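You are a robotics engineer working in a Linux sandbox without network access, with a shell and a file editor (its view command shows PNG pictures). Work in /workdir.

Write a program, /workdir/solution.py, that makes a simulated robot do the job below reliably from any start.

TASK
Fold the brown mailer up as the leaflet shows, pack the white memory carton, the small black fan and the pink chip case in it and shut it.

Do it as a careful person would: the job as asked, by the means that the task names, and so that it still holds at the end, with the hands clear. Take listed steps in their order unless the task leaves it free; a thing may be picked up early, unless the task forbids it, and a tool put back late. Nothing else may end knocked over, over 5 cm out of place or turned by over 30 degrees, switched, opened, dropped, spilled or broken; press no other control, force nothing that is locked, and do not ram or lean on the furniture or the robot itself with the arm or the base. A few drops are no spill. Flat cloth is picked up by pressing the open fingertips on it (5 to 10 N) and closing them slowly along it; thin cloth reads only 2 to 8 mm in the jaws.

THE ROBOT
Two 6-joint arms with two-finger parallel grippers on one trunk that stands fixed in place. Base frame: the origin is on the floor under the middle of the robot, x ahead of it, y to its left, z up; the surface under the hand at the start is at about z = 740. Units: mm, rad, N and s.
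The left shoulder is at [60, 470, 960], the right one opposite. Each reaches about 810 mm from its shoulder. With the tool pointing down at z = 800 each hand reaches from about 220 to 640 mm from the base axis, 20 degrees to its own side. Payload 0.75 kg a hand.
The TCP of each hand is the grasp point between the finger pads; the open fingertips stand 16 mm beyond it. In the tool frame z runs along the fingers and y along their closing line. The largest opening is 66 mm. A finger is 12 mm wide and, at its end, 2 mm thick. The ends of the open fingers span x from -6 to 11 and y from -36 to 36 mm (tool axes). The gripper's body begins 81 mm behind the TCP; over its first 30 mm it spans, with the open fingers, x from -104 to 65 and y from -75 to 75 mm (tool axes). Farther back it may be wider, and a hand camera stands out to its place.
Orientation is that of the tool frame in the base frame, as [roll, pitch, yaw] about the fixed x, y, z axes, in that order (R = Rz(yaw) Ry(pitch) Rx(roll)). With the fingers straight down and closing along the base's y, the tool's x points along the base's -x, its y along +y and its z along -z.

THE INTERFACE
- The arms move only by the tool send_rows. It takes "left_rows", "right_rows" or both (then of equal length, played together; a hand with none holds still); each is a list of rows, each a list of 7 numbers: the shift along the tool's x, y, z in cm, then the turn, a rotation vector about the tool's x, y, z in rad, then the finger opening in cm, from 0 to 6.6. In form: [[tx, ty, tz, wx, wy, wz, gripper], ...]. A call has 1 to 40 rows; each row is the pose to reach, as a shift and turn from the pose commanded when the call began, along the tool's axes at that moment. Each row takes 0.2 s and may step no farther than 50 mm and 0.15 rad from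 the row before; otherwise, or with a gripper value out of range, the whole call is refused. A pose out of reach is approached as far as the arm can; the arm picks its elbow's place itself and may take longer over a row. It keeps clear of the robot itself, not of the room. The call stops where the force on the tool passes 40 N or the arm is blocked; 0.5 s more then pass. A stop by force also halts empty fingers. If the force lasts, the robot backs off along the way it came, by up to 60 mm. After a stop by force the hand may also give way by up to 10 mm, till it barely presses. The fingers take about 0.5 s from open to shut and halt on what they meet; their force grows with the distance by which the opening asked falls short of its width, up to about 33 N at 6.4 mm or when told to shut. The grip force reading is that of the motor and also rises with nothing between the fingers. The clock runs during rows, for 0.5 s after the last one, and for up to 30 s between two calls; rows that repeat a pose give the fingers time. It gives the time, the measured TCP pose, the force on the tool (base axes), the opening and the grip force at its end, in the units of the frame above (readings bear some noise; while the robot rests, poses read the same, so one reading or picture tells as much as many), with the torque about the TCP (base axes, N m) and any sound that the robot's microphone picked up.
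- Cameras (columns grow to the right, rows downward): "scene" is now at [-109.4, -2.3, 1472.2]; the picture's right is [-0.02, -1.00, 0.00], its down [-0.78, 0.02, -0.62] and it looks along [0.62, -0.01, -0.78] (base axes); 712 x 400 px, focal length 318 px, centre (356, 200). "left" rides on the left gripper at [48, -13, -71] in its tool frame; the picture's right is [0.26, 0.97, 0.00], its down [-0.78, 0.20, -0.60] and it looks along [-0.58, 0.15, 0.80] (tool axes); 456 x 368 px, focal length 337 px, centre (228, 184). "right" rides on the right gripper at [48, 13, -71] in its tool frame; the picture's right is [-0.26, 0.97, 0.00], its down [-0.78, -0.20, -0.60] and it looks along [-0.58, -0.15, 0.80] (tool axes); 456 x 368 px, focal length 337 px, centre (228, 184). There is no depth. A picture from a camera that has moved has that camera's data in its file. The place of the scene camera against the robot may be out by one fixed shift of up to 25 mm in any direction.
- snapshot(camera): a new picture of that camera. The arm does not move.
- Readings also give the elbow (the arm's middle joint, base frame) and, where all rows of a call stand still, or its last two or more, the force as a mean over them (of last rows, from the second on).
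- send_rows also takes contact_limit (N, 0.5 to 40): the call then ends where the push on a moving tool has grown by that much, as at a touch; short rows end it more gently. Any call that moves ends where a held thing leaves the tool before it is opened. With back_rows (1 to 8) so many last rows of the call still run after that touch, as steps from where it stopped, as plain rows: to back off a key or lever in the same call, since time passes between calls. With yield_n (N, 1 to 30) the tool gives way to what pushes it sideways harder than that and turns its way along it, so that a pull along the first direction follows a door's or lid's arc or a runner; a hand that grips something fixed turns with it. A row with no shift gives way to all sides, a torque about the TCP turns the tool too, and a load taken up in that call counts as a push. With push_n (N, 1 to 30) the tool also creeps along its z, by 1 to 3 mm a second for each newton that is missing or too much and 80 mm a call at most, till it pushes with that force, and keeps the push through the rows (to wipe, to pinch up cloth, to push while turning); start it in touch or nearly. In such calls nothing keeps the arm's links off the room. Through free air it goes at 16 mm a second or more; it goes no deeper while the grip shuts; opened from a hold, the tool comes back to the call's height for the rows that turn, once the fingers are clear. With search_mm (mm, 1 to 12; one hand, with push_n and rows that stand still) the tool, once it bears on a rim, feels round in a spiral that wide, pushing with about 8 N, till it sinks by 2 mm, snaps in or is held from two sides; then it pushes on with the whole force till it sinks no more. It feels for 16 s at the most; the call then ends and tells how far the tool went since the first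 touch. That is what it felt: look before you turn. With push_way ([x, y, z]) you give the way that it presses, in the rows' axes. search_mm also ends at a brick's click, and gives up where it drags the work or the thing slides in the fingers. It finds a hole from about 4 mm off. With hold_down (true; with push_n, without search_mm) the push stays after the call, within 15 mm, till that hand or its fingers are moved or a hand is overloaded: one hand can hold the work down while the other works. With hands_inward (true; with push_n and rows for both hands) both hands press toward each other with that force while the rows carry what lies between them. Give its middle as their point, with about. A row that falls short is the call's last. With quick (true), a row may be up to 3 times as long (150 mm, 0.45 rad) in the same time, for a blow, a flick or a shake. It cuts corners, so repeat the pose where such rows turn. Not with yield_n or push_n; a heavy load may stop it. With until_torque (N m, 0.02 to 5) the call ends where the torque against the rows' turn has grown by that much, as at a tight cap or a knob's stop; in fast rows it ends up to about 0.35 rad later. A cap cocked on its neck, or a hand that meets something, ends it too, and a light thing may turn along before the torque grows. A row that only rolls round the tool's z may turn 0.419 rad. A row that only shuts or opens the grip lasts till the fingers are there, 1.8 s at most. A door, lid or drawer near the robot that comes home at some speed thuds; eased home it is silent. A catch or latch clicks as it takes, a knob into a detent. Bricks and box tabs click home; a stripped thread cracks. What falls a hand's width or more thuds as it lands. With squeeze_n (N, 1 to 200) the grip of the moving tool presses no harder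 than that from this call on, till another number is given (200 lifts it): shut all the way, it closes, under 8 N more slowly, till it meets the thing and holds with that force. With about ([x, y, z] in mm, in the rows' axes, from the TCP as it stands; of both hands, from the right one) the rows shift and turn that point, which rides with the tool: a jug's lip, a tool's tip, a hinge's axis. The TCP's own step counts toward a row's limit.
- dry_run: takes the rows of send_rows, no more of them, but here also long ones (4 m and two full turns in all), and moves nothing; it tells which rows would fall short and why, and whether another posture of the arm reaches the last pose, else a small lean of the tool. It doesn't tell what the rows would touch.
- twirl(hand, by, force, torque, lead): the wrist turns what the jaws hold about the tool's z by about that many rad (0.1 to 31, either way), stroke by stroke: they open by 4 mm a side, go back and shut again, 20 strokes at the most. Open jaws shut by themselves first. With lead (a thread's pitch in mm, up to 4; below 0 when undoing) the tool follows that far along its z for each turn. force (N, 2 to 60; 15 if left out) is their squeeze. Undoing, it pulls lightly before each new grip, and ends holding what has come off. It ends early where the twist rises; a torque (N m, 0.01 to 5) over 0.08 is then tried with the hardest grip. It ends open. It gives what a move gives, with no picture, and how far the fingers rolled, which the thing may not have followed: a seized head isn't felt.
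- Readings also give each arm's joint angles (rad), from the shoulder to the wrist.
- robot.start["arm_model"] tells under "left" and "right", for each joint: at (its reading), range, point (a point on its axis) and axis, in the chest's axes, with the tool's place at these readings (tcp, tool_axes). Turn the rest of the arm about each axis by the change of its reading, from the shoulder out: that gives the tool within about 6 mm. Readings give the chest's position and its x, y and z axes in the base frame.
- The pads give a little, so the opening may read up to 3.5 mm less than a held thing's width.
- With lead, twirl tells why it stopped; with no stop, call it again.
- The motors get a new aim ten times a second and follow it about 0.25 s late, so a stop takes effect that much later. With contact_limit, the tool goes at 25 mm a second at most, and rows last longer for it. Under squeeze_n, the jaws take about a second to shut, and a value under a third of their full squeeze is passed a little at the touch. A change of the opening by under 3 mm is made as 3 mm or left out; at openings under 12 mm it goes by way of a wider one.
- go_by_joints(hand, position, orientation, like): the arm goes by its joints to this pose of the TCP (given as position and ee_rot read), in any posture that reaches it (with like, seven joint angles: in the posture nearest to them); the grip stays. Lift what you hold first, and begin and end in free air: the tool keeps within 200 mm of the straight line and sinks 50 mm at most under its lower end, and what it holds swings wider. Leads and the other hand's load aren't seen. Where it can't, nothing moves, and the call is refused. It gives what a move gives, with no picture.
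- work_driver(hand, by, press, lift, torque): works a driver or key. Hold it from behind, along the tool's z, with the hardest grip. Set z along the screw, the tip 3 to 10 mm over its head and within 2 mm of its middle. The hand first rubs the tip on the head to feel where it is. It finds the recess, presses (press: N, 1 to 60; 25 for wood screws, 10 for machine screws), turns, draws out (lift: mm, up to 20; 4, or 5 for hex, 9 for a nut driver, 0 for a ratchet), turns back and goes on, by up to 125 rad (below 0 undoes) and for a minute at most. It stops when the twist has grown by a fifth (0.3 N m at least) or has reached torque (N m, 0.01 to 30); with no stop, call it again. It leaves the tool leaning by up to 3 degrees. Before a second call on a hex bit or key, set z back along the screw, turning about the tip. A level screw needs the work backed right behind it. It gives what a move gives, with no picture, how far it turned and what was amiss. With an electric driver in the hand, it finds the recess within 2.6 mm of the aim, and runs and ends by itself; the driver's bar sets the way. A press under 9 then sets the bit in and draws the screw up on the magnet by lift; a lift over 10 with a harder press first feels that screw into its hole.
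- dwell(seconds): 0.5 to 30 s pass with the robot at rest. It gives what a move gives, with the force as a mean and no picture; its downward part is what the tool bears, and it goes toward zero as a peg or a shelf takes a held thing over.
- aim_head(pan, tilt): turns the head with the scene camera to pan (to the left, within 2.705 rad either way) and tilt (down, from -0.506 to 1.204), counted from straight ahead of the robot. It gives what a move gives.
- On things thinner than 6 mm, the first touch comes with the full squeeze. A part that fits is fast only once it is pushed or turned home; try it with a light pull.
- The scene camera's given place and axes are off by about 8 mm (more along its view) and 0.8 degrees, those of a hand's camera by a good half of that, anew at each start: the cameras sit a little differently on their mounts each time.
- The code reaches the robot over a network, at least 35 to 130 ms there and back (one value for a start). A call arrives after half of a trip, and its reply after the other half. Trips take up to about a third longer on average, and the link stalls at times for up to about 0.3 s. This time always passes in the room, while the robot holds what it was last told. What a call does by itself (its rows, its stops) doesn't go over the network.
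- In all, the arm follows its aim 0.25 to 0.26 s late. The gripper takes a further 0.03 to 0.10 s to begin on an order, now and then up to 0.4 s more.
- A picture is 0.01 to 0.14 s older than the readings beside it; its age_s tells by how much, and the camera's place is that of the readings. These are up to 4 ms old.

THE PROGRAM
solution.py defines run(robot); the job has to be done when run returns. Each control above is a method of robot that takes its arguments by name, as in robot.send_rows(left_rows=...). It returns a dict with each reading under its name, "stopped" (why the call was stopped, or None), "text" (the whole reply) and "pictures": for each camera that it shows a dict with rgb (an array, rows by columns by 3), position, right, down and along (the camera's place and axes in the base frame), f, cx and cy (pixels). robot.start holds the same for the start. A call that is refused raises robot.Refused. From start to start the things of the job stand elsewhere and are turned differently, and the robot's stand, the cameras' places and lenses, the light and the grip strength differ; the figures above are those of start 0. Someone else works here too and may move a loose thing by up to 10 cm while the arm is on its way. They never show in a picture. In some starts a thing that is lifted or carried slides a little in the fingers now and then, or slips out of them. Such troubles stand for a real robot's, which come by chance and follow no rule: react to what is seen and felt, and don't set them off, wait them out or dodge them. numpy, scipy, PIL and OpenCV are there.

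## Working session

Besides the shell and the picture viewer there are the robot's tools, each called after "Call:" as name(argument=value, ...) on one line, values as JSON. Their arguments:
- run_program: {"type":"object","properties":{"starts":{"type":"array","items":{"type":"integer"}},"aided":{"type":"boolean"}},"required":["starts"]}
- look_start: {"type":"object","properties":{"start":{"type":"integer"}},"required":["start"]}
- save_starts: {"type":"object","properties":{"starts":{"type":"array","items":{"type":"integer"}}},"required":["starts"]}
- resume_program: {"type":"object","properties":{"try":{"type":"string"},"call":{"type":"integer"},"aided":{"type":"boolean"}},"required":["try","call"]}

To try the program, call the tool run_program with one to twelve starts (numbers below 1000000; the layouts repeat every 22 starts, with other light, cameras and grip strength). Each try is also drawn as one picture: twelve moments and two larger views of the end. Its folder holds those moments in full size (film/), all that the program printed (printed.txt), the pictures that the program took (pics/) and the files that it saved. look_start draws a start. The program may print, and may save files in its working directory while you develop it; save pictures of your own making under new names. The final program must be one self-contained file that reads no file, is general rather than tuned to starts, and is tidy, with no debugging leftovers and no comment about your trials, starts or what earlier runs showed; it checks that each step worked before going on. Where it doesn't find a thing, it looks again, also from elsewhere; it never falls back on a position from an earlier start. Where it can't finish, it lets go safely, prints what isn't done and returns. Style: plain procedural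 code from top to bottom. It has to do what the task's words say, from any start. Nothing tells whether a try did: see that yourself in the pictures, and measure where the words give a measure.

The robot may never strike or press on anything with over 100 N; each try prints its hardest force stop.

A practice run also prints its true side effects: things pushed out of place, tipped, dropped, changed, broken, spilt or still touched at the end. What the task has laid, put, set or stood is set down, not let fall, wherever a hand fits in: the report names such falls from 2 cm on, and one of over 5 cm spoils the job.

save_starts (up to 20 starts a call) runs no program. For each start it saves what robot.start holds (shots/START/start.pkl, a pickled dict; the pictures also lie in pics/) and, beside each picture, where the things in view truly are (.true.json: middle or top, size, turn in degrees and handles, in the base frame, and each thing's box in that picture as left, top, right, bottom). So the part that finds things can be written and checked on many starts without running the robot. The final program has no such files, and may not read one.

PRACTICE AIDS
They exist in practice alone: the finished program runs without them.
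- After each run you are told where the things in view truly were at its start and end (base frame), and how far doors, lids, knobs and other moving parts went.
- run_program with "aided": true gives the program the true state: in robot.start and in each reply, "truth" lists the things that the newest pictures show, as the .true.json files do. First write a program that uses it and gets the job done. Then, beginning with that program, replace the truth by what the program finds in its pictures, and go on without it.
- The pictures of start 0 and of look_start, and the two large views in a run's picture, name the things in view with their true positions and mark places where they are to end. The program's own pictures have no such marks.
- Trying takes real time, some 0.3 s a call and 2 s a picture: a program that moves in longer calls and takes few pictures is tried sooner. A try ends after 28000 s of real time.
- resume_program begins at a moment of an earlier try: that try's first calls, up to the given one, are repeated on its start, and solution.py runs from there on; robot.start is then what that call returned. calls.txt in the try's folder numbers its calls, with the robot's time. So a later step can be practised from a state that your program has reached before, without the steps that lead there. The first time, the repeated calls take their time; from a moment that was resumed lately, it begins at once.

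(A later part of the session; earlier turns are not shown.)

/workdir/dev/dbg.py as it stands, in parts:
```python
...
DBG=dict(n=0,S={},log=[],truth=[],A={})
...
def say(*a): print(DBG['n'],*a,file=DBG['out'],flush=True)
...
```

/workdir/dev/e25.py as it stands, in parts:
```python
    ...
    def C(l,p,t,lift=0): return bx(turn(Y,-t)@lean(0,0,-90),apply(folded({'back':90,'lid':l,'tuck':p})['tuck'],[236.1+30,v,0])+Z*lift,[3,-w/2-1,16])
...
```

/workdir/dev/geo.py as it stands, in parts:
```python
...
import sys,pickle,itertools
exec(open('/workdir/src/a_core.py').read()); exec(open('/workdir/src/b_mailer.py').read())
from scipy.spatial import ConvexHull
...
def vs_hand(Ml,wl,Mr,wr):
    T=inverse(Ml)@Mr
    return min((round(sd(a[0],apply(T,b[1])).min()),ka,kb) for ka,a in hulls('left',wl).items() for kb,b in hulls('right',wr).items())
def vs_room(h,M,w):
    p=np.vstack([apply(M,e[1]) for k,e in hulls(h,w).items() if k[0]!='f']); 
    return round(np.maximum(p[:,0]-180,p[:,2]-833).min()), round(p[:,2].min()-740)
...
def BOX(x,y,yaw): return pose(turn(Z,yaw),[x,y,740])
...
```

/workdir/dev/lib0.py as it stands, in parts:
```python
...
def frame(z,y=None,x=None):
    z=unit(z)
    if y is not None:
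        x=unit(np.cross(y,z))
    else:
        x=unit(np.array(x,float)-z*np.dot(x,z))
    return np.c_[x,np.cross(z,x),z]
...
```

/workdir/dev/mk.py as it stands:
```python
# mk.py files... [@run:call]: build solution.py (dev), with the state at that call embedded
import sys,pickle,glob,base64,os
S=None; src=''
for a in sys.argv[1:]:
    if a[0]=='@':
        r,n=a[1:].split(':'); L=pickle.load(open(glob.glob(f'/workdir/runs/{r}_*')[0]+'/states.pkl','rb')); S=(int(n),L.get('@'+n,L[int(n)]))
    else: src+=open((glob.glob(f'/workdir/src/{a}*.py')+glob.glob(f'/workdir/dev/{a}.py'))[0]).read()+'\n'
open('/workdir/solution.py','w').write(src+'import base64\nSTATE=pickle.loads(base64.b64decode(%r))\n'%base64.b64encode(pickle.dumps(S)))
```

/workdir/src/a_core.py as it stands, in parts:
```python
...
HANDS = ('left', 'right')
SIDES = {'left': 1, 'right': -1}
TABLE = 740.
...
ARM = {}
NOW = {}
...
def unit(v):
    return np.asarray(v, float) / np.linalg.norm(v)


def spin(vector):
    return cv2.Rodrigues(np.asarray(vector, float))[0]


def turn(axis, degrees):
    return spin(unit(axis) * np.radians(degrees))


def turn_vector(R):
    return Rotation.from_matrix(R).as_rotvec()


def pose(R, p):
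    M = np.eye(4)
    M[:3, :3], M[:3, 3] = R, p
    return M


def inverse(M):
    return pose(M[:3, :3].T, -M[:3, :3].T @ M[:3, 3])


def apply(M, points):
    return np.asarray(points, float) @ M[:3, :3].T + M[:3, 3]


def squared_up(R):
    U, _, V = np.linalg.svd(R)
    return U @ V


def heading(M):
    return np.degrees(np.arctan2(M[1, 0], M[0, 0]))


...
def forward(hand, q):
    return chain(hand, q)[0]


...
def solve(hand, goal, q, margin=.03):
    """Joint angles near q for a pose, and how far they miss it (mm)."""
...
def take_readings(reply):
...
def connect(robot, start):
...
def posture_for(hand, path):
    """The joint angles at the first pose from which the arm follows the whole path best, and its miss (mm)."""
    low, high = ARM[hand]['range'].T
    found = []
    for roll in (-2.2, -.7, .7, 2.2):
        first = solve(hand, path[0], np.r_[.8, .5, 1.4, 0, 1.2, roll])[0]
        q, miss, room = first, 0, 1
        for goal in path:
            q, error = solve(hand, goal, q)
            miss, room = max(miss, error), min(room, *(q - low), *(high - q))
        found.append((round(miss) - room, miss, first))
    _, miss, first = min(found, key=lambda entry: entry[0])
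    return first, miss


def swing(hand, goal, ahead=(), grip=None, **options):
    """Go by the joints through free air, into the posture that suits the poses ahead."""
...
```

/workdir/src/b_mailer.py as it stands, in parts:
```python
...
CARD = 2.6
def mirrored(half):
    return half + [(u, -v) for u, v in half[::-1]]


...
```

```bash
cd /workdir && cat > src/c_see.py <<'E'

# ---------------------------------------------------------------- pictures

SEATS = {camera: np.eye(4) for camera in (*HANDS, 'scene')}
BLANK = np.array(mirrored([
    (-111, .1), (-113, 6), (-118, 9.5), (-122, 10.5), (-122, 95.5), (-119, 96), (-119, 123), (-104, 149.8),
    (-60.5, 150), (-60.5, 162.3), (-56.5, 162.3), (-56.5, 168), (-53.2, 229.2), (-42, 229.2), (-40, 231.5),
    (-22, 231.5), (-20, 229.2), (20, 229.2), (22, 231.5), (40, 231.5), (42, 229.2), (53.2, 229.2), (56.5, 168),
    (56.5, 162.3), (60.5, 162.3), (60.5, 150), (104, 149.8), (119, 123), (119, 96), (122, 95.5), (123, 88),
    (125.3, 94), (129.2, 104.6), (136, 114), (144.8, 123), (158, 132.8), (172.4, 141), (211.3, 141), (229.5, 88),
    (237, 88), (237, 82.5), (273, 82.5), (283, 79.7), (290.7, 72.3), (293.7, 61.5)]))


def nudge(x):
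    return pose(spin(np.radians(x[:3])), x[3:6])


def on_table(x, y, yaw):
    return pose(turn(Z, yaw), [x, y, TABLE])


def picture(camera):
    """A new picture with its camera's pose, its brightness and its tint (card is redder than the table)."""
    shot = NOW['robot'].snapshot(camera=camera)['pictures'][camera]
    rgb = cv2.GaussianBlur(shot['rgb'].astype(np.float32), (0, 0), .7)
    given = pose(squared_up(np.array([shot['right'], shot['down'], shot['along']]).T), shot['position'])
    light, tint = rgb.mean(2), np.log((rgb[..., 0] + 12) / (rgb[..., 2] + 12))
    bright = light > .45 * np.percentile(light, 80)
    grey = tint[bright & (abs(tint) < .14)]
    view = dict(camera=camera, f=shot['f'], centre=np.array([shot['cx'], shot['cy']]) - .5, given=given, rgb=rgb,
                light=light, bright=bright, tint=tint - (np.median(grey) if grey.size > 500 else .03))
    if camera in HANDS:
        view['q'] = solve(camera, given @ inverse(ARM[camera]['mount']), ARM[camera]['q'], -.1)[0]
    view['eye'] = eye(view, SEATS[camera], ARM.get(camera, {}).get('offset'))
    return view


def eye(view, seat, offset):
    hand = view['camera']
    return (forward(hand, view['q'] + offset) @ ARM[hand]['mount'] if hand in HANDS else view['given']) @ seat


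def project(view, C, points):
    p = (points - C[:3, 3]) @ C[:3, :3]
    return p[..., :2] / np.maximum(p[..., 2:], 1) * view['f'] + view['centre']


def from_above(view, image, corner, size, pitch, z):
    """An image of the view, resampled as a map of a level plane (rows along y, columns along x)."""
    y, x = np.mgrid[:size[1], :size[0]] * pitch
    uv = project(view, view['eye'], np.dstack([x + corner[0], y + corner[1], np.full(x.shape, z)]))
    return cv2.remap(image.astype(np.float32), uv.astype(np.float32), None, cv2.INTER_LINEAR)


def dashes(line, spacing, shortest=0.):
    """Short pieces along a line of points, each as a pair of points."""
    pieces = []
    for a, b in zip(line, line[1:]):
        length = np.linalg.norm(b - a)
        count = max(1, int(length / spacing)) if length > shortest else 0
        pieces += [[a + (b - a) * (i + 1) / (count + 1) + k * unit(b - a) for k in (0, .1)] for i in range(count)]
    return np.array(pieces)


def find_edges(image, valid, pieces, radius, least):
    """Across each projected piece, the steepest fall of the image toward its right: index, place and normal."""
    along = pieces[:, 1] - pieces[:, 0]
    normal = along[:, ::-1] * [-1, 1] / (np.linalg.norm(along, axis=1)[:, None] + 1e-9)
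    offsets = np.arange(-radius, radius + .01, .5 if radius > 6 else .25)

    def sample(layer, shift):
        uv = pieces[:, :1] + (offsets + shift)[:, None] * normal[:, None]
        return map_coordinates(layer.astype(np.float32), [uv[..., 1], uv[..., 0]], order=1)
    fall = (sample(image, -1) - sample(image, 1)) * (sample(valid, -2.5) * sample(valid, 2.5) > .9)
    best = fall.argmax(1)
    index = np.flatnonzero((fall.max(1) > least) & (best > 0) & (best < len(offsets) - 1))
    return index, (pieces[:, 0] + offsets[best, None] * normal)[index], normal[index]


def fit(model, searches, spread, radii, x=None):
    """Parameters that lay the model's projected pieces on the edges found; also the misses (px) in each picture."""
    x = np.zeros(len(spread)) if x is None else x
    for radius in radii:
        found = [search(pieces, radius) for search, pieces in zip(searches, model(x))]

        def misses(x):
            return [((pieces[index, 0] - uv) * normal).sum(1) for pieces, (index, uv, normal) in zip(model(x), found)]
        scale = max(.5, radius / 5)
        x = least_squares(lambda x: np.concatenate([miss / np.sqrt(1 + (miss / scale) ** 2 / 2) for miss in misses(x)]
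                                                   + [x / spread * 2 * scale]), x, x_scale=spread, max_nfev=8).x
    return x, misses(x)


# ---------------------------------------------------------------- finding the blank, and calibrating on it

RIM = dashes(np.c_[BLANK, np.full(len(BLANK), CARD)][[*range(len(BLANK)), 0]], 5, 7)
LOOKOUTS = {'left': [((460, 340, 970), 135), ((460, 200, 1070), 0), ((260, 60, 1070), 315), ((260, 200, 1070), 90),
                     ((460, 200, 1070), 225), ((260, 340, 1070), 270)],
            'right': [((460, -140, 1070), 45), ((460, -20, 1070), 0), ((260, 80, 1070), 0), ((260, 80, 1070), 135),
                      ((360, -140, 970), 180), ((260, -140, 970), 270)]}


def rim_search(view):
    return lambda pieces, radius: find_edges(view['tint'], view['bright'], pieces, radius, .06)


def finger_rims(hand):
    """The outlines of the open fingertips as the hand's own camera sees them, in the tool frame."""
    rims = []
    for k in (-1, 1):
        low, high = (1.4, 4.1) if k != SIDES[hand] else (3.4, 3.2)
        line = np.array([(-1.65 - low, 33 * k, 0), (-1.65, 33 * k, 16), (8.6, 33 * k, 16), (8.6 + high, 33 * k, 6)])
        rims.append(dashes(line[::k], 2.))
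    return np.concatenate(rims)


def match_blank(view, near, reach, yaws):
    """The pose near a point that lays the flat blank best on the card in a picture, and its score (1 at best)."""
    pitch, half = 4., 80
    card = np.clip((view['tint'] - .11) / .04, -1, 1) * view['bright']
    corner = np.asarray(near[:2]) - reach - half * pitch
    chart = from_above(view, card, corner, [int(2 * reach / pitch) + 2 * half + 1] * 2, pitch, TABLE + CARD)
    found = []
    for yaw in yaws:
        shape = np.zeros((2 * half + 1,) * 2, np.float32)
        cv2.fillPoly(shape, [(BLANK @ turn(Z, yaw)[:2, :2].T / pitch + half).round().astype(np.int32)], 1)
        shape = 2 * shape - cv2.dilate(shape, np.ones((15, 15)))
        _, score, _, cell = cv2.minMaxLoc(cv2.matchTemplate(chart, shape, cv2.TM_CCORR))
        found.append((score / abs(shape).sum(), *(corner + (np.array(cell) + half) * pitch), yaw))
    score, x, y, yaw = max(found)
    return on_table(x, y, yaw), score


def facing(hand, position, target, roll=None):
    """The tool pose that puts the hand's camera at a position and points it at a target."""
    along = unit(np.asarray(target, float) - position)
    right = unit(np.cross(along, along * [-1, -1, 0] if roll is None else turn(Z, roll)[:, 0]))
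    return pose(np.c_[right, np.cross(along, right), along], position) @ inverse(ARM[hand]['mount'])


def park(hand, **options):
    swing(hand, facing(hand, [240, 420 * SIDES[hand], 1060], [380, 80, TABLE]), **options)


def seen_alone(view, guess):
    """The camera's pose in the blank's frame from this picture alone, or None."""
    rough = match_blank(view, guess[:3, 3], 100, heading(guess) + np.arange(-12, 13, 3))[0]
    x, (misses,) = fit(lambda x: [project(view, nudge(x) @ inverse(rough) @ view['eye'], RIM)], [rim_search(view)],
                       np.array([3., 3, 3, 15, 15, 15]), (20, 12, 6, 3, 2))
    return nudge(x) @ inverse(rough) @ view['eye'] if (abs(misses) < 1).sum() > 60 else None


def fit_arms(views, box):
    """Fit the joint offsets, the cameras' seats and the blank's pose to pictures of the blank and the fingertips."""
    def unpack(x):
        return (dict(left=np.radians(x[:6]), right=np.radians(x[6:12]), scene=None),
                dict(left=nudge(x[12:18]), right=nudge(x[18:24]), scene=nudge(x[24:30])),
                box @ pose(turn(Z, x[32]), [x[30], x[31], 0]))

    def model(x):
        offsets, seats, blank = unpack(x)
        eyes = [inverse(blank) @ eye(view, seats[view['camera']], offsets[view['camera']]) for view in views]
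        return ([project(view, C, RIM) for view, C in zip(views, eyes)]
                + [project(own[hand][0], ARM[hand]['mount'] @ seats[hand], fingers[hand]) for hand in HANDS])

    def rim(view):
        return lambda pieces, radius: rim_search(view)(project(view, view['alone'], RIM), 2) if radius > 3 \
            else rim_search(view)(pieces, radius)

    def tips(hand):
        dark = -np.max([view['light'] for view in own[hand]], 0)
        return lambda pieces, radius: find_edges(-dark, np.ones(dark.shape), pieces, radius, 15)
    own = {hand: [view for view in views if view['camera'] == hand] for hand in HANDS}
    fingers = {hand: finger_rims(hand) for hand in HANDS}
    spread = np.array([1.5, 1, 1, 3, 2, 3] * 2 + [.5, .5, .5, 4, 4, 4] * 2 + [.8, .8, .8, 15, 15, 15, 30, 30, 4])
    x, misses = fit(model, [rim(view) for view in views] + [tips(hand) for hand in HANDS], spread, (40, 25, 12, 6, 2, 2))
    return unpack(x), misses
E
cat > dev/s0.py <<'E'
def main(robot):
    import time
    for hand in HANDS:
        shot=robot.start['pictures'][hand]
        ARM[hand]['mount']=inverse(ARM[hand]['read'])@pose(squared_up(np.array([shot['right'], shot['down'], shot['along']]).T), shot['position'])
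        say(hand,ARM[hand]['mount'][:3,3])
    say('clock',time.time())
    take_readings(robot.aim_head(pan=.05,tilt=.97))
    for hand in HANDS: park(hand); say('pics',type(NOW['reply'].get('pictures')),list(NOW['reply'].get('pictures',{})))
    views=[picture('scene')]
    box,score=match_blank(views[0],[380,100],280,range(-180,180,5)); say(box[:3,3],heading(box),score,DBG['B'][:3,3],heading(DBG['B']))
    for hand in HANDS:
        for position,roll in LOOKOUTS[hand]:
            swing(hand,facing(hand,position,apply(box,[40,0,0]),roll),rest=2)
            views.append(picture(hand)); v=views[-1]; say(hand,(inverse(ARM[hand]['read'])@v['given'])[:3,3],np.degrees(v['q']-ARM[hand]['q']),np.degrees(ARM[hand]['q']-ARM[hand]['aim']))
        park(hand)
    views.append(picture('scene'))
    say('clock',time.time(),NOW['reply']['t'])
    pickle.dump(([{k:(v.astype(np.float16) if k in('rgb','light','tint') else v) for k,v in w.items()} for w in views],box,DBG['B'],ARM),open('views.pkl','wb'))
E
python3 dev/mk.py a_ b_ c_ dbg s0
cat > tmp/t.py <<'E'
exec(open('/workdir/dev/geo.py').read()); exec(open('/workdir/src/c_see.py').read())
S=[(340,214,-22),(334,189,28),(384,177,16),(407,193,0),(405,150,20),(324,231,-6),(341,49,13),(281,207,27),(317,221,12),(295,278,3),(273,107,-18),(316,181,14),(299,90,21),(282,190,-22),(400,173,2),(298,75,8),(373,243,19),(273,163,25),(409,205,2),(248,62,-12)]
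for s,b in enumerate(S):
    st=pickle.load(open(f'/workdir/shots/{s}/start.pkl','rb')); connect(None,st); o=''
    for h in HANDS:
        shot=st['pictures'][h]; ARM[h]['mount']=inverse(ARM[h]['read'])@pose(squared_up(np.array([shot['right'], shot['down'], shot['along']]).T), shot['position'])
    PK={h:facing(h,[240,420*SIDES[h],1060],[380,80,740]) for h in HANDS}
    for h,g in (HANDS,HANDS[::-1]):
        G=[PK[h]]+[facing(h,p,apply(BOX(*b),[40,0,0]),r) for p,r in LOOKOUTS[h]]+[PK[h]]
        Q=[posture_for(h,[M]) for M in G]; q=[ARM[h]['q']]+[a[0] for a in Q]
        Ms=[forward(h,a+(c-a)*t) for a,c in zip(q,q[1:]) for t in np.linspace(0,1,8)]
        o+=' %s miss %.0f room %s hh %s q5 %.2f len %.1f'%(h,max(a[1] for a in Q),np.min([vs_room(h,M,66) for M in Ms],0),min(vs_hand(*((M,66,PK[g],66) if h=='left' else (PK[g],66,M,66)))[0] for M in Ms[8::4]),min(a[4] for a in q),np.abs(np.diff(q,axis=0)).max(1).sum())
    print(s,o)
    if s==0: print(np.array(q))
E
python3 tmp/t.py
```

```text
0  left miss 0 room [120 148] hh 200 q5 1.00 len 12.1 right miss 0 room [ 83 142] hh 85 q5 0.51 len 17.4
[[ 1.1  0.3  1.2  0.   1.6  1.1]
 [ 0.3 -0.6  2.3  0.3  1.2 -1.4]
 [ 0.6  0.2  1.9  1.7  0.5  1.7]
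 [ 0.9  0.5  1.2 -0.   0.7 -2.3]
 [ 1.4  0.7  1.  -1.   1.2 -1.5]
 [ 1.   0.6  1.1  0.7  0.9  1.1]
 [ 0.6  0.7  1.4  1.1  1.4 -0.4]
 [ 1.2  0.2  1.9 -0.5  0.6 -0.4]
 [ 0.3 -0.6  2.3  0.3  1.2 -1.4]]
1  left miss 0 room [119 146] hh 196 q5 1.03 len 12.4 right miss 0 room [ 85 142] hh 83 q5 0.53 len 17.2
2  left miss 0 room [130 158] hh 218 q5 0.88 len 11.9 right miss 0 room [ 72 141] hh 85 q5 -0.45 len 13.4
3  left miss 0 room [133 163] hh 228 q5 0.83 len 11.5 right miss 0 room [ 67 140] hh 84 q5 -0.43 len 13.4
4  left miss 0 room [130 164] hh 221 q5 0.77 len 11.5 right miss 0 room [ 69 141] hh 87 q5 0.42 len 17.0
5  left miss 0 room [119 142] hh 191 q5 1.09 len 12.6 right miss 0 room [ 87 142] hh 81 q5 0.54 len 16.9
6  left miss 0 room [117 160] hh 242 q5 0.59 len 12.2 right miss 0 room [ 80 142] hh 95 q5 0.55 len 18.0
7  left miss 0 room [115 138] hh 187 q5 1.14 len 12.7 right miss 0 room [ 98 143] hh 83 q5 0.62 len 17.3
8  left miss 0 room [119 141] hh 187 q5 1.11 len 12.7 right miss 0 room [ 90 142] hh 81 q5 -0.55 len 12.9
9  left miss 0 room [124 133] hh 197 q5 1.11 len 12.9 right miss 0 room [ 94 145] hh 79 q5 0.56 len 16.6
10  left miss 0 room [100 152] hh 238 q5 0.71 len 12.7 right miss 0 room [ 99 138] hh 96 q5 0.70 len 17.9
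11  left miss 0 room [114 146] hh 202 q5 1.00 len 12.4 right miss 0 room [ 89 142] hh 86 q5 0.55 len 16.9
12  left miss 0 room [107 153] hh 243 q5 0.73 len 12.4 right miss 0 room [ 93 139] hh 94 q5 0.63 len 17.7
13  left miss 0 room [103 144] hh 211 q5 0.98 len 12.6 right miss 0 room [ 99 141] hh 87 q5 0.63 len 17.6
14  left miss 0 room [131 163] hh 225 q5 0.80 len 11.6 right miss 0 room [ 69 141] hh 86 q5 -0.43 len 13.6
15  left miss 0 room [106 155] hh 235 q5 0.65 len 12.5 right miss 0 room [ 92 138] hh 95 q5 0.64 len 17.8
16  left miss 0 room [128 148] hh 209 q5 1.02 len 12.3 right miss 0 room [ 74 138] hh 78 q5 -0.49 len 13.0
17  left miss 0 room [104 143] hh 209 q5 1.01 len 12.8 right miss 0 room [100 140] hh 87 q5 0.64 len 17.2
18  left miss 0 room [135 162] hh 229 q5 0.86 len 11.7 right miss 0 room [ 67 139] hh 83 q5 0.44 len 16.9
19  left miss 0 room [ 91 154] hh 242 q5 0.59 len 12.7 right miss 0 room [101 132] hh 97 q5 0.80 len 18.0
```

```bash
cd /workdir && python3 - <<'E'
import pickle,glob,numpy as np
np.set_printoptions(precision=2,suppress=True)
for r in ('046','048','052','055','057','058','060','064'):
    f=glob.glob(f'runs/{r}_*/states.pkl')
    if not f: continue
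    S=pickle.load(open(f[0],'rb'))
    for h in ('left','right'):
        Q=np.array([pickle.loads(v)[0][h]['q'] for k,v in S.items()]); print(r,h,Q.min(0),Q.max(0))
E
```

```text
046 left [ 0.25  0.12  0.76 -0.06  1.14  1.46] [0.73 0.86 1.91 0.1  1.75 2.53]
046 right [ 0.99  0.35  1.03 -0.07  0.23 -0.53] [1.27 1.01 2.06 0.4  0.59 0.14]
048 left [ 0.27 -0.01  0.76 -1.54  0.43 -2.22] [1.13 0.85 2.45 1.   1.75 1.98]
048 right [ 1.18  0.36  1.77 -0.07  0.48  0.13] [ 1.18  0.37  1.77 -0.07  0.49  0.14]
052 left [ 0.26 -0.01  1.08 -0.21  0.76  1.77] [0.81 0.69 2.15 0.08 1.62 2.33]
052 right [ 1.18  0.36  1.76 -0.07  0.48  0.13] [ 1.18  0.38  1.77 -0.07  0.49  0.14]
055 left [ 0.29  0.29  1.96  0.73  0.44 -2.31] [ 0.75  0.48  2.28  1.21  1.04 -2.  ]
055 right [ 0.72  0.23  0.93 -1.44 -0.24 -2.24] [1.18 0.95 2.   1.17 1.34 0.6 ]
057 left [ 0.74  0.29  2.28  1.21  0.44 -2.08] [ 0.75  0.33  2.28  1.27  0.44 -2.  ]
057 right [ 1.02  0.85  0.96 -0.02  1.17 -2.09] [ 1.03  0.97  1.02 -0.01  1.34 -2.05]
058 left [-0.03 -0.02  1.66 -0.08  0.44 -2.89] [0.76 0.77 2.49 1.52 1.42 3.  ]
058 right [ 0.99  0.81  0.97 -0.02  0.88 -2.09] [ 1.03  0.96  1.27  0.11  1.21 -1.97]
060 left [-0.03  0.05  1.42 -1.8  -1.24 -2.91] [0.76 0.58 2.36 0.82 1.42 0.72]
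060 right [ 0.45  0.09  0.97 -1.26 -0.87 -2.06] [1.03 0.96 2.32 0.9  1.34 0.76]
064 left [ 0.48  0.33  0.72 -2.03  0.83 -1.6 ] [1.42 0.78 2.12 0.82 1.78 1.09]
064 right [ 0.57  0.36  1.69 -1.65 -0.87  0.38] [ 0.77  0.69  2.32 -0.77 -0.57  1.07]
```

```bash
cd /workdir && python3 - <<'E'
import re
s=open('src/a_core.py').read()
s=s.replace("found.append((round(miss) - room, miss, first))","found.append((round(miss) - room + .6 * (first[4] < 0), miss, first))")
open('src/a_core.py','w').write(s)
s=open('src/c_see.py').read()
s=s.replace("""[((460, -140, 1070), 45), ((460, -20, 1070), 0), ((260, 80, 1070), 0), ((260, 80, 1070), 135),
                      ((360, -140, 970), 180), ((260, -140, 970), 270)]""","""[((260, -140, 970), 270), ((460, -20, 1070), 0), ((260, 80, 1070), 0), ((260, 80, 1070), 135),
                      ((360, -140, 970), 180), ((460, -200, 1020), 180)]""")
open('src/c_see.py','w').write(s)
E
python3 tmp/t.py | awk 'NR<12||NR%4==0'; python3 dev/mk.py a_ b_ c_ dbg s0
```

```text
0  left miss 0 room [120 148] hh 200 q5 1.00 len 12.1 right miss 0 room [ 96 149] hh 85 q5 0.65 len 12.8
[[ 1.1  0.3  1.2  0.   1.6  1.1]
 [ 0.3 -0.6  2.3  0.3  1.2 -1.4]
 [ 1.2  0.2  1.9 -0.5  0.6 -0.4]
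 [ 0.9  0.5  1.2 -0.   0.7 -2.3]
 [ 1.4  0.7  1.  -1.   1.2 -1.5]
 [ 1.   0.6  1.1  0.7  0.9  1.1]
 [ 0.6  0.7  1.4  1.1  1.4 -0.4]
 [ 0.4  0.9  0.8  1.1  2.  -0.1]
 [ 0.3 -0.6  2.3  0.3  1.2 -1.4]]
1  left miss 0 room [119 146] hh 196 q5 1.03 len 12.4 right miss 0 room [ 98 147] hh 83 q5 0.63 len 12.5
2  left miss 0 room [130 158] hh 218 q5 0.88 len 11.9 right miss 0 room [ 90 153] hh 85 q5 0.68 len 12.8
6  left miss 0 room [117 160] hh 242 q5 0.59 len 12.2 right miss 0 room [ 87 146] hh 95 q5 0.95 len 13.0
10  left miss 0 room [100 152] hh 238 q5 0.71 len 12.7 right miss 3 room [104 138] hh 96 q5 0.89 len 12.9
14  left miss 0 room [131 163] hh 225 q5 0.80 len 11.6 right miss 0 room [ 88 155] hh 86 q5 0.69 len 13.0
18  left miss 0 room [135 162] hh 229 q5 0.86 len 11.7 right miss 0 room [ 89 156] hh 83 q5 0.60 len 12.9
```

Call:
run_program(starts=[4,9,19,3], aided=true)

```text
start 4: the program ran to its end; ended at 83 s after 34 calls; force stops 0; side effects: none; picture: runs/065_start4/film.png
truly, at the start (base frame, mm): brown mailer middle [405.0, 150.0, 742.0], turned -70.0 degrees; white memory carton middle [384.0, -255.0, 756.0], turned -125.0 degrees; brown mailer inside top [409.0, 151.0, 743.0], turned -70.0 degrees; small black fan middle [315.0, -206.0, 756.0], turned -121.0 degrees; pink chip case middle [451.0, -302.0, 756.0], turned -130.0 degrees; brown mailer front wall middle [320.0, 119.0, 741.0], turned to 0.0 degrees (shut 90.0, open 0.0); order board middle [384.0, -255.0, 744.0], turned -125.0 degrees; brown mailer right front ear middle [363.0, 6.0, 741.0], turned to 0.0 degrees (shut 90.0, open 0.0); brown mailer right outer wall middle [449.0, 28.0, 742.0], turned to -0.0 degrees (shut 90.0, open 0.0); brown mailer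 left front ear middle [280.0, 233.0, 742.0], turned to -0.0 degrees (shut 90.0, open 0.0); brown mailer right wall top middle [461.0, -5.0, 742.0], turned to 0.0 degrees (shut 90.0, open 0.0); brown mailer back wall middle [490.0, 181.0, 742.0], turned to 0.1 degrees (shut 90.0, open 0.0); brown mailer left outer wall middle [361.0, 272.0, 742.0], turned to -0.0 degrees (shut 90.0, open 0.0); brown mailer right inner wall middle [473.0, -37.0, 742.0], turned to 0.0 degrees (shut 90.0, open 0.0); brown mailer right back ear middle [530.0, 67.0, 742.0], turned to -0.0 degrees (shut 90.0, open 0.0); brown mailer left wall top middle [349.0, 305.0, 742.0], turned to -0.0 degrees (shut 90.0, open 0.0)
truly, at the end (base frame, mm): brown mailer middle [405.0, 150.0, 742.0], turned -70.0 degrees; white memory carton middle [384.0, -255.0, 756.0], turned -125.0 degrees; brown mailer inside top [409.0, 151.0, 743.0], turned -70.0 degrees; small black fan middle [315.0, -206.0, 756.0], turned -121.0 degrees; pink chip case middle [451.0, -302.0, 756.0], turned -130.0 degrees; brown mailer left inner wall middle [337.0, 337.0, 742.0], turned to -0.0 degrees (shut 90.0, open 0.0); brown mailer left wall top middle [349.0, 305.0, 742.0], turned to -0.0 degrees (shut 90.0, open 0.0); brown mailer left front ear middle [280.0, 233.0, 742.0], turned to -0.0 degrees (shut 90.0, open 0.0); brown mailer left outer wall middle [361.0, 272.0, 742.0], turned to -0.0 degrees (shut 90.0, open 0.0); order board middle [384.0, -255.0, 744.0], turned -125.0 degrees; brown mailer left back ear middle [447.0, 294.0, 742.0], turned to -0.0 degrees (shut 90.0, open 0.0); brown mailer front wall middle [320.0, 119.0, 741.0], turned to 0.0 degrees (shut 90.0, open 0.0); brown mailer left lid wing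 middle [537.0, 315.0, 742.0], turned to -0.0 degrees (shut 90.0, open 0.0); brown mailer back wall middle [490.0, 181.0, 742.0], turned to 0.1 degrees (shut 90.0, open 0.0); brown mailer lid middle [574.0, 211.0, 742.0], turned to 0.2 degrees (shut 90.0, open 0.0); slotted guard middle [578.0, -600.0, 835.0], turned -90.0 degrees
truly, parts that move: brown mailer front wall turns from 90 (shut) to 0 (open) degrees: 0 at the start, 0 to 0 on the way, 0 at the end; brown mailer right front ear turns from 90 (shut) to 0 (open) degrees: 0 at the start, 0 to 0 on the way, 0 at the end; brown mailer right outer wall turns from 90 (shut) to 0 (open) degrees: -0 at the start, -0 to -0 on the way, -0 at the end; brown mailer left front ear turns from 90 (shut) to 0 (open) degrees: -0 at the start, -0 to -0 on the way, -0 at the end; brown mailer right wall top turns from 90 (shut) to 0 (open) degrees: 0 at the start, 0 to 0 on the way, 0 at the end; brown mailer back wall turns from 90 (shut) to 0 (open) degrees: 0.1 at the start, 0.1 to 0.1 on the way, 0.1 at the end; brown mailer left outer wall turns from 90 (shut) to 0 (open) degrees: -0 at the start, -0 to -0 on the way, -0 at the end; brown mailer right inner wall turns from 90 (shut) to 0 (open) degrees: 0 at the start, 0 to 0 on the way, 0 at the end

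start 9: the program ran to its end; ended at 82 s after 33 calls; force stops 0; side effects: none; picture: runs/065_start9/film.png
truly, at the start (base frame, mm): brown mailer middle [295.0, 278.0, 741.0], turned -87.0 degrees; white memory carton middle [445.0, -147.0, 756.0], turned 27.0 degrees; brown mailer inside top [299.0, 278.0, 743.0], turned -87.0 degrees; small black fan middle [483.0, -223.0, 756.0], turned 31.0 degrees; pink chip case middle [408.0, -74.0, 756.0], turned 22.0 degrees; order board middle [445.0, -147.0, 744.0], turned 27.0 degrees; brown mailer right inner wall middle [304.0, 79.0, 741.0], turned to 0.0 degrees (shut 90.0, open 0.0); brown mailer back wall middle [386.0, 282.0, 741.0], turned to -0.0 degrees (shut 90.0, open 0.0); brown mailer right back ear middle [390.0, 161.0, 741.0], turned to 0.0 degrees (shut 90.0, open 0.0); brown mailer right outer wall middle [301.0, 148.0, 741.0], turned to -0.0 degrees (shut 90.0, open 0.0); brown mailer right wall top middle [303.0, 113.0, 741.0], turned to 0.0 degrees (shut 90.0, open 0.0); brown mailer lid middle [475.0, 286.0, 741.0], turned to -0.0 degrees (shut 90.0, open 0.0); brown mailer right lid wing middle [480.0, 175.0, 741.0], turned to 0.0 degrees (shut 90.0, open 0.0); brown mailer front wall middle [205.0, 274.0, 741.0], turned to 0.0 degrees (shut 90.0, open 0.0); brown mailer right front ear middle [212.0, 153.0, 741.0], turned to -0.0 degrees (shut 90.0, open 0.0); brown mailer left back ear middle [379.0, 403.0, 741.0], turned to 0.0 degrees (shut 90.0, open 0.0)
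truly, at the end (base frame, mm): brown mailer middle [295.0, 278.0, 741.0], turned -87.0 degrees; white memory carton middle [445.0, -147.0, 756.0], turned 27.0 degrees; brown mailer inside top [299.0, 278.0, 743.0], turned -87.0 degrees; small black fan middle [483.0, -223.0, 756.0], turned 31.0 degrees; pink chip case middle [408.0, -74.0, 756.0], turned 22.0 degrees; brown mailer left outer wall middle [290.0, 408.0, 741.0], turned to -0.0 degrees (shut 90.0, open 0.0); brown mailer left front ear middle [201.0, 395.0, 741.0], turned to -0.0 degrees (shut 90.0, open 0.0); brown mailer left wall top middle [288.0, 443.0, 741.0], turned to 0.0 degrees (shut 90.0, open 0.0); brown mailer front wall middle [205.0, 274.0, 741.0], turned to 0.0 degrees (shut 90.0, open 0.0); brown mailer left inner wall middle [287.0, 477.0, 741.0], turned to 0.0 degrees (shut 90.0, open 0.0); brown mailer left back ear middle [379.0, 403.0, 741.0], turned to 0.0 degrees (shut 90.0, open 0.0); brown mailer back wall middle [386.0, 282.0, 741.0], turned to -0.0 degrees (shut 90.0, open 0.0); red thumb nut middle [528.0, -442.0, 850.0], turned -90.0 degrees; brown mailer left lid wing middle [470.0, 396.0, 741.0], turned to 0.0 degrees (shut 90.0, open 0.0); brown mailer right front ear middle [212.0, 153.0, 741.0], turned to -0.0 degrees (shut 90.0, open 0.0); brown mailer right outer wall middle [301.0, 148.0, 741.0], turned to -0.0 degrees (shut 90.0, open 0.0)
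truly, parts that move: brown mailer right inner wall turns from 90 (shut) to 0 (open) degrees: 0 at the start, 0 to 0 on the way, 0 at the end; brown mailer back wall turns from 90 (shut) to 0 (open) degrees: -0 at the start, -0 to -0 on the way, -0 at the end; brown mailer right back ear turns from 90 (shut) to 0 (open) degrees: 0 at the start, 0 to 0 on the way, 0 at the end; brown mailer right outer wall turns from 90 (shut) to 0 (open) degrees: -0 at the start, -0 to -0 on the way, -0 at the end; brown mailer right wall top turns from 90 (shut) to 0 (open) degrees: 0 at the start, 0 to 0 on the way, 0 at the end; brown mailer lid turns from 90 (shut) to 0 (open) degrees: -0 at the start, -0 to -0 on the way, -0 at the end; brown mailer right lid wing turns from 90 (shut) to 0 (open) degrees: 0 at the start, 0 to 0 on the way, 0 at the end; brown mailer front wall turns from 90 (shut) to 0 (open) degrees: 0 at the start, 0 to 0 on the way, 0 at the end

start 19: the program ran to its end; ended at 88 s after 34 calls; force stops 0; side effects: none; picture: runs/065_start19/film.png
truly, at the start (base frame, mm): brown mailer middle [248.0, 62.0, 741.0], turned -102.0 degrees; white memory carton middle [438.0, -331.0, 756.0], turned -119.0 degrees; brown mailer inside top [251.0, 61.0, 743.0], turned -102.0 degrees; small black fan middle [364.0, -290.0, 756.0], turned -115.0 degrees; pink chip case middle [510.0, -371.0, 756.0], turned -124.0 degrees; brown mailer back wall middle [336.0, 43.0, 741.0], turned to -0.0 degrees (shut 90.0, open 0.0); brown mailer lid middle [423.0, 25.0, 741.0], turned to -0.0 degrees (shut 90.0, open 0.0); brown mailer right back ear middle [310.0, -75.0, 741.0], turned to 0.0 degrees (shut 90.0, open 0.0); brown mailer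 right lid wing middle [401.0, -83.0, 741.0], turned to 0.0 degrees (shut 90.0, open 0.0); brown mailer left back ear middle [360.0, 162.0, 741.0], turned to 0.0 degrees (shut 90.0, open 0.0); brown mailer left lid wing middle [446.0, 133.0, 741.0], turned to 0.0 degrees (shut 90.0, open 0.0); brown mailer right outer wall middle [221.0, -66.0, 741.0], turned to -0.0 degrees (shut 90.0, open 0.0); brown mailer tuck flap middle [507.0, 8.0, 741.0], turned to -0.0 degrees (shut 90.0, open 0.0); brown mailer right wall top middle [214.0, -100.0, 741.0], turned to 0.0 degrees (shut 90.0, open 0.0); brown mailer left outer wall middle [274.0, 189.0, 741.0], turned to -0.0 degrees (shut 90.0, open 0.0); brown mailer right inner wall middle [207.0, -133.0, 741.0], turned to 0.0 degrees (shut 90.0, open 0.0)
truly, at the end (base frame, mm): brown mailer middle [248.0, 62.0, 741.0], turned -102.0 degrees; white memory carton middle [438.0, -331.0, 756.0], turned -119.0 degrees; brown mailer inside top [251.0, 61.0, 743.0], turned -102.0 degrees; small black fan middle [364.0, -290.0, 756.0], turned -115.0 degrees; pink chip case middle [510.0, -371.0, 756.0], turned -124.0 degrees; brown mailer left inner wall middle [288.0, 257.0, 741.0], turned to 0.0 degrees (shut 90.0, open 0.0); brown mailer left wall top middle [281.0, 223.0, 741.0], turned to 0.0 degrees (shut 90.0, open 0.0); brown mailer left outer wall middle [274.0, 189.0, 741.0], turned to -0.0 degrees (shut 90.0, open 0.0); brown mailer left front ear middle [185.0, 198.0, 741.0], turned to -0.0 degrees (shut 90.0, open 0.0); order board middle [438.0, -331.0, 744.0], turned -119.0 degrees; brown mailer left back ear middle [360.0, 162.0, 741.0], turned to 0.0 degrees (shut 90.0, open 0.0); brown mailer right inner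 wall middle [207.0, -133.0, 741.0], turned to 0.0 degrees (shut 90.0, open 0.0); brown mailer right wall top middle [214.0, -100.0, 741.0], turned to 0.0 degrees (shut 90.0, open 0.0); brown mailer right back ear middle [310.0, -75.0, 741.0], turned to 0.0 degrees (shut 90.0, open 0.0); brown mailer left lid wing middle [446.0, 133.0, 741.0], turned to 0.0 degrees (shut 90.0, open 0.0); brown mailer right outer wall middle [221.0, -66.0, 741.0], turned to -0.0 degrees (shut 90.0, open 0.0)
truly, parts that move: brown mailer back wall turns from 90 (shut) to 0 (open) degrees: -0 at the start, -0 to -0 on the way, -0 at the end; brown mailer lid turns from 90 (shut) to 0 (open) degrees: -0 at the start, -0 to -0 on the way, -0 at the end; brown mailer right back ear turns from 90 (shut) to 0 (open) degrees: 0 at the start, 0 to 0 on the way, 0 at the end; brown mailer right lid wing turns from 90 (shut) to 0 (open) degrees: 0 at the start, 0 to 0 on the way, 0 at the end; brown mailer left back ear turns from 90 (shut) to 0 (open) degrees: 0 at the start, 0 to 0 on the way, 0 at the end; brown mailer left lid wing turns from 90 (shut) to 0 (open) degrees: 0 at the start, 0 to 0 on the way, 0 at the end; brown mailer right outer wall turns from 90 (shut) to 0 (open) degrees: -0 at the start, -0 to -0 on the way, -0 at the end; brown mailer tuck flap turns from 90 (shut) to 0 (open) degrees: -0 at the start, -0 to -0 on the way, -0 at the end

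start 3: the program ran to its end; ended at 84 s after 34 calls; force stops 0; side effects: none; picture: runs/065_start3/film.png
truly, at the start (base frame, mm): brown mailer middle [407.0, 193.0, 741.0], turned -90.0 degrees; white memory carton middle [469.0, -188.0, 756.0], turned -84.0 degrees; brown mailer inside top [411.0, 193.0, 743.0], turned -90.0 degrees; small black fan middle [385.0, -197.0, 756.0], turned -80.0 degrees; pink chip case middle [551.0, -179.0, 756.0], turned -89.0 degrees; brown mailer front wall middle [317.0, 193.0, 741.0], turned to 0.0 degrees (shut 90.0, open 0.0); brown mailer right outer wall middle [408.0, 63.0, 741.0], turned to -0.0 degrees (shut 90.0, open 0.0); brown mailer right front ear middle [318.0, 72.0, 741.0], turned to -0.0 degrees (shut 90.0, open 0.0); brown mailer back wall middle [498.0, 194.0, 741.0], turned to -0.0 degrees (shut 90.0, open 0.0); brown mailer right wall top middle [408.0, 29.0, 741.0], turned to 0.0 degrees (shut 90.0, open 0.0); brown mailer left front ear middle [318.0, 314.0, 741.0], turned to -0.0 degrees (shut 90.0, open 0.0); brown mailer left outer wall middle [407.0, 323.0, 741.0], turned to -0.0 degrees (shut 90.0, open 0.0); brown mailer right back ear middle [497.0, 73.0, 741.0], turned to 0.0 degrees (shut 90.0, open 0.0); brown mailer right inner wall middle [408.0, -6.0, 741.0], turned to 0.0 degrees (shut 90.0, open 0.0); order board middle [469.0, -188.0, 744.0], turned -84.0 degrees; brown mailer left back ear middle [496.0, 315.0, 741.0], turned to 0.0 degrees (shut 90.0, open 0.0)
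truly, at the end (base frame, mm): brown mailer middle [407.0, 193.0, 741.0], turned -90.0 degrees; white memory carton middle [469.0, -188.0, 756.0], turned -84.0 degrees; brown mailer inside top [411.0, 193.0, 743.0], turned -90.0 degrees; small black fan middle [385.0, -197.0, 756.0], turned -80.0 degrees; pink chip case middle [551.0, -179.0, 756.0], turned -89.0 degrees; brown mailer left front ear middle [318.0, 314.0, 741.0], turned to -0.0 degrees (shut 90.0, open 0.0); brown mailer left wall top middle [407.0, 358.0, 741.0], turned to 0.0 degrees (shut 90.0, open 0.0); brown mailer left outer wall middle [407.0, 323.0, 741.0], turned to -0.0 degrees (shut 90.0, open 0.0); brown mailer left inner wall middle [407.0, 393.0, 741.0], turned to 0.0 degrees (shut 90.0, open 0.0); brown mailer front wall middle [317.0, 193.0, 741.0], turned to 0.0 degrees (shut 90.0, open 0.0); brown mailer left back ear middle [496.0, 315.0, 741.0], turned to 0.0 degrees (shut 90.0, open 0.0); order board middle [469.0, -188.0, 744.0], turned -84.0 degrees; red thumb nut middle [578.0, -492.0, 850.0], turned -90.0 degrees; brown mailer back wall middle [498.0, 194.0, 741.0], turned to -0.0 degrees (shut 90.0, open 0.0); brown mailer right front ear middle [318.0, 72.0, 741.0], turned to -0.0 degrees (shut 90.0, open 0.0); slotted guard middle [578.0, -550.0, 835.0], turned -90.0 degrees
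truly, parts that move: brown mailer front wall turns from 90 (shut) to 0 (open) degrees: 0 at the start, 0 to 0 on the way, 0 at the end; brown mailer right outer wall turns from 90 (shut) to 0 (open) degrees: -0 at the start, -0 to -0 on the way, -0 at the end; brown mailer right front ear turns from 90 (shut) to 0 (open) degrees: -0 at the start, -0 to -0 on the way, -0 at the end; brown mailer back wall turns from 90 (shut) to 0 (open) degrees: -0 at the start, -0 to -0 on the way, -0 at the end; brown mailer right wall top turns from 90 (shut) to 0 (open) degrees: 0 at the start, 0 to 0 on the way, 0 at the end; brown mailer left front ear turns from 90 (shut) to 0 (open) degrees: -0 at the start, -0 to -0 on the way, -0 at the end; brown mailer left outer wall turns from 90 (shut) to 0 (open) degrees: -0 at the start, -0 to -0 on the way, -0 at the end; brown mailer right back ear turns from 90 (shut) to 0 (open) degrees: 0 at the start, 0 to 0 on the way, 0 at the end
```

```bash
cd /workdir; N=4 ./o 06 | awk '/clock|runs|GO|STOP|pics|^[0-9]+ \[/ || NR<24'
```

```text
/workdir/runs/065_start19
0 left [ 47.8 -12.6 -72.2]
0 right [ 48.3  13.3 -70.7]
0 clock 1798297124.2981362
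3 GO 6.4 [-0.4  0.6 -1.9] 
3 pics <class 'dict'> []
5 GO 11.1 [ 0.5 -0.1 -1.5] 
5 pics <class 'dict'> []
6 [396.  -8. 740.] 119.99999999999999 0.592163 [248.  62. 740.] -12.0
8 left [ 48.1 -14.  -71.9] [ 0.1 -0.4  0.4 -0.  -0.2 -0. ] [-0.   0.8  0.4 -0.4 -0.1  0. ]
10 left [ 48.9 -12.1 -72.1] [-0.1  0.1 -0.3  0.3  0.1 -0.2] [-0.1  1.4  0.3 -0.   0.1 -0.3]
12 left [ 49.  -13.3 -71.7] [-0.1  0.1 -0.3  0.3 -0.1 -0.4] [-0.   1.1  0.6 -0.2 -0.2  0.4]
14 left [ 48.2 -12.4 -72.5] [-0.  -0.1  0.  -0.1 -0.1  0. ] [-0.1  0.8  0.6  0.  -0.2  0.1]
16 left [ 49.1 -13.3 -71.6] [ 0.1 -0.1 -0.   0.   0.   0.1] [ 0.   0.8  0.5 -0.5 -0.2  0.2]
18 left [ 49.4 -13.7 -71.2] [ 0.4 -0.3 -0.1  0.2 -0.2  0.5] [-0.1  1.1  0.3 -0.2 -0.  -0.3]
21 right [ 47.4  12.6 -70.5] [-0.   0.2 -0.4  0.2  0.2 -0.3] [0.1 1.1 0.3 0.1 0.  0.3]
23 right [ 47.7  12.5 -70.6] [ 0.1  0.1 -0.2 -0.2  0.2  0.1] [ 0.1  1.   0.3 -0.1  0.3  0.3]
25 right [ 47.8  12.4 -71.1] [ 0.1  0.3 -0.4 -0.1  0.3 -0.1] [0.  1.  0.2 0.4 0.  0.2]
28 right [ 48.3  13.  -70.5] [ 0.  -0.2  0.4 -0.  -0.4  0. ] [ 0.1  1.1  0.  -0.2 -0.   0.2]
30 right [ 48.   12.5 -70.3] [-0.   0.1 -0.   0.   0.  -0.1] [ 0.1  0.9  0.4 -0.4 -0.3  0.3]
32 right [ 47.9  12.6 -70.3] [-0.   0.   0.1  0.  -0.1 -0. ] [-0.   0.7  0.8 -0.3 -0.3 -0.1]
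34 clock 1798297282.2420096 87.6
/workdir/runs/065_start3
0 clock 1798297124.3003092
3 GO 6.1 [-0.2 -0.2 -2.2] 
3 pics <class 'dict'> []
5 GO 11.6 [-0.6 -0.5 -0.9] 
5 pics <class 'dict'> []
6 [408. 204. 740.] 0.0 0.96594614 [407. 193. 740.] 0.0
34 clock 1798297262.2721908 84.1
/workdir/runs/065_start4
0 clock 1798297124.6046953
3 GO 6.4 [ 0.6  0.4 -1.9] 
3 pics <class 'dict'> []
5 GO 11.6 [-0.2 -0.2 -1.1] 
5 pics <class 'dict'> []
6 [416. 160. 740.] 20.0 0.95939547 [405. 150. 740.] 20.0
34 clock 1798297268.4783745 82.9
/workdir/runs/065_start9
0 clock 1798297124.8251488
3 GO 6.0 [-0.   0.9 -1.3] 
3 pics <class 'dict'> []
5 GO 11.6 [ 0.4 -0.8 -1.7] 
5 pics <class 'dict'> []
6 [328. 292. 740.] 5.0 0.7993981 [295. 278. 740.] 3.0000000000000004
33 clock 1798297268.9020188 81.7
```

```bash
cd /workdir && python3 - <<'E'
import cv2,glob,numpy as np
ims=[cv2.imread(sorted(glob.glob(f'runs/065_start{s}/pics/*scene.png'))[-1]) for s in (19,9,4,3)]
cv2.imwrite('tmp/a.png',np.vstack([np.hstack(ims[:2]),np.hstack(ims[2:])]))
E
```

```text
(no output)
```

View /workdir/tmp/a.png

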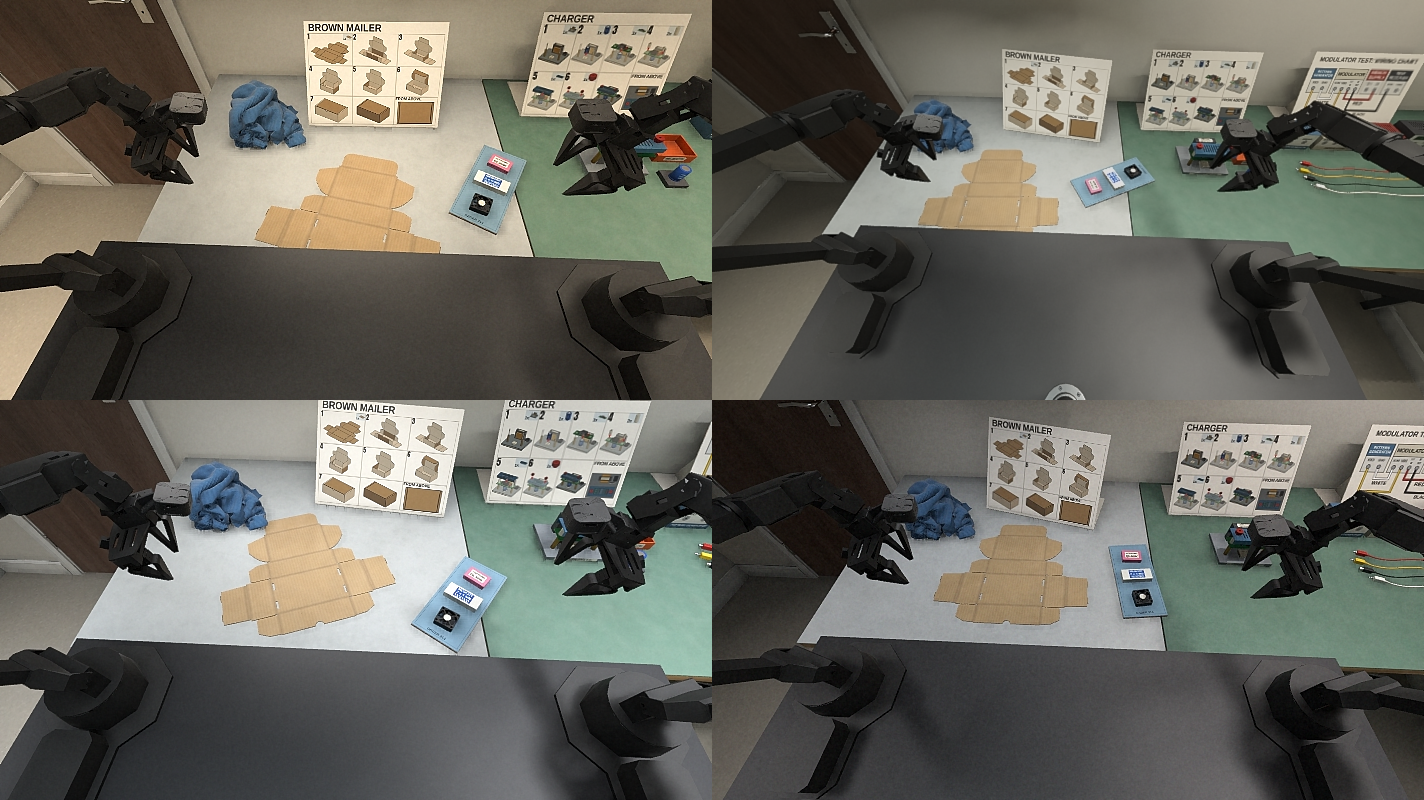

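```bash
cd /workdir && python3 - <<'E'
s=open('src/c_see.py').read()
s=s.replace("""        shape = 2 * shape - cv2.dilate(shape, np.ones((15, 15)))
""","")
s=s.replace("found.append((score / abs(shape).sum(),","found.append((score / shape.sum(),")
s=s.replace("""    view['eye'] = eye(view, SEATS[camera], ARM.get(camera, {}).get('offset'))
    return view
""","""    view['eye'] = eye(view, SEATS[camera], ARM.get(camera, {}).get('offset'))
    view['bright'] &= ~behind_plate(view)
    return view


def behind_plate(view):
    \"\"\"The pixels that show the robot's own base plate.\"\"\"
    v, u = np.indices(view['light'].shape)
    rays = np.dstack([(u - view['centre'][0]), (v - view['centre'][1]), np.full(u.shape, view['f'])]) @ view['eye'][:3, :3].T
    x, _, z = view['eye'][:3, 3]
    return (rays[..., 2] < 0) & (z > PLATE[1]) & ((x - PLATE[0]) * -rays[..., 2] + (z - PLATE[1]) * rays[..., 0] < 0)
""")
s=s.replace("SEATS = {","PLATE = (195., 833.)\nSEATS = {")
open('src/c_see.py','w').write(s)
E
cat > dev/cal.py <<'E'
exec(open('/workdir/dev/geo.py').read()); exec(open('/workdir/src/c_see.py').read())
import time,glob
np.set_printoptions(precision=2)
for d in sys.argv[1:]:
    views,box,B,A=pickle.load(open(glob.glob(f'/workdir/runs/{d}')[0]+'/views.pkl','rb')); ARM.update(A)
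    for v in views:
        for k in ('rgb','light','tint'): v[k]=v[k].astype(np.float32)
        v['bright']&=~behind_plate(v)
    t=time.time(); box,score=match_blank(views[0],[380,100],280,range(-180,180,5)); print(d,box[:2,3],heading(box),score,B[:2,3],heading(B),time.time()-t)
    for v in views: v['alone']=seen_alone(v,box)
    print([v['camera'] for v in views if v['alone'] is None],time.time()-t)
    good=[v for v in views if v['alone'] is not None]
    (off,seat,bl),m=fit_arms(good,box)
    print(bl[:2,3],heading(bl),time.time()-t)
    for h in SEATS: print(h,np.degrees(off[h]) if h in HANDS else '',np.degrees(turn_vector(seat[h][:3,:3])),seat[h][:3,3])
    print([(len(a),round(float(np.median(abs(a))),2)) for a in m])
    for v in good:
        C=inverse(bl)@eye(v,seat[v['camera']],off[v['camera']]); E=C@inverse(v['alone']); print('  ',v['camera'],apply(E,[40,0,0])-[40,0,0],np.degrees(turn_vector(E[:3,:3])),end='\n' if 0 else '')
    print()
E
python3 dev/cal.py 065_start3 065_start4 065_start9 065_start19
```

```text
065_start3 [408. 204.] 0.0 0.97181433 [407. 193.] 0.0 0.2553248405456543
['scene', 'left', 'left', 'left', 'left', 'left', 'left', 'right', 'right', 'right', 'right', 'right', 'right', 'scene'] 1.160078763961792Traceback (most recent call last):
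  File "/workdir/dev/cal.py", line 13, in <module>
    (off,seat,bl),m=fit_arms(good,box)
                    ~~~~~~~~^^^^^^^^^^
  File "<string>", line 185, in fit_arms
  File "<string>", line 180, in tips
    return _wrapreduction(a, np.maximum, 'max', axis, None, out,
                          keepdims=keepdims, initial=initial, where=where)
    return ufunc.reduce(obj, axis, dtype, out, **passkwargs)
           ~~~~~~~~~~~~^^^^^^^^^^^^^^^^^^^^^^^^^^^^^^^^^^^^^
ValueError: zero-size array to reduction operation maximum which has no identity
```

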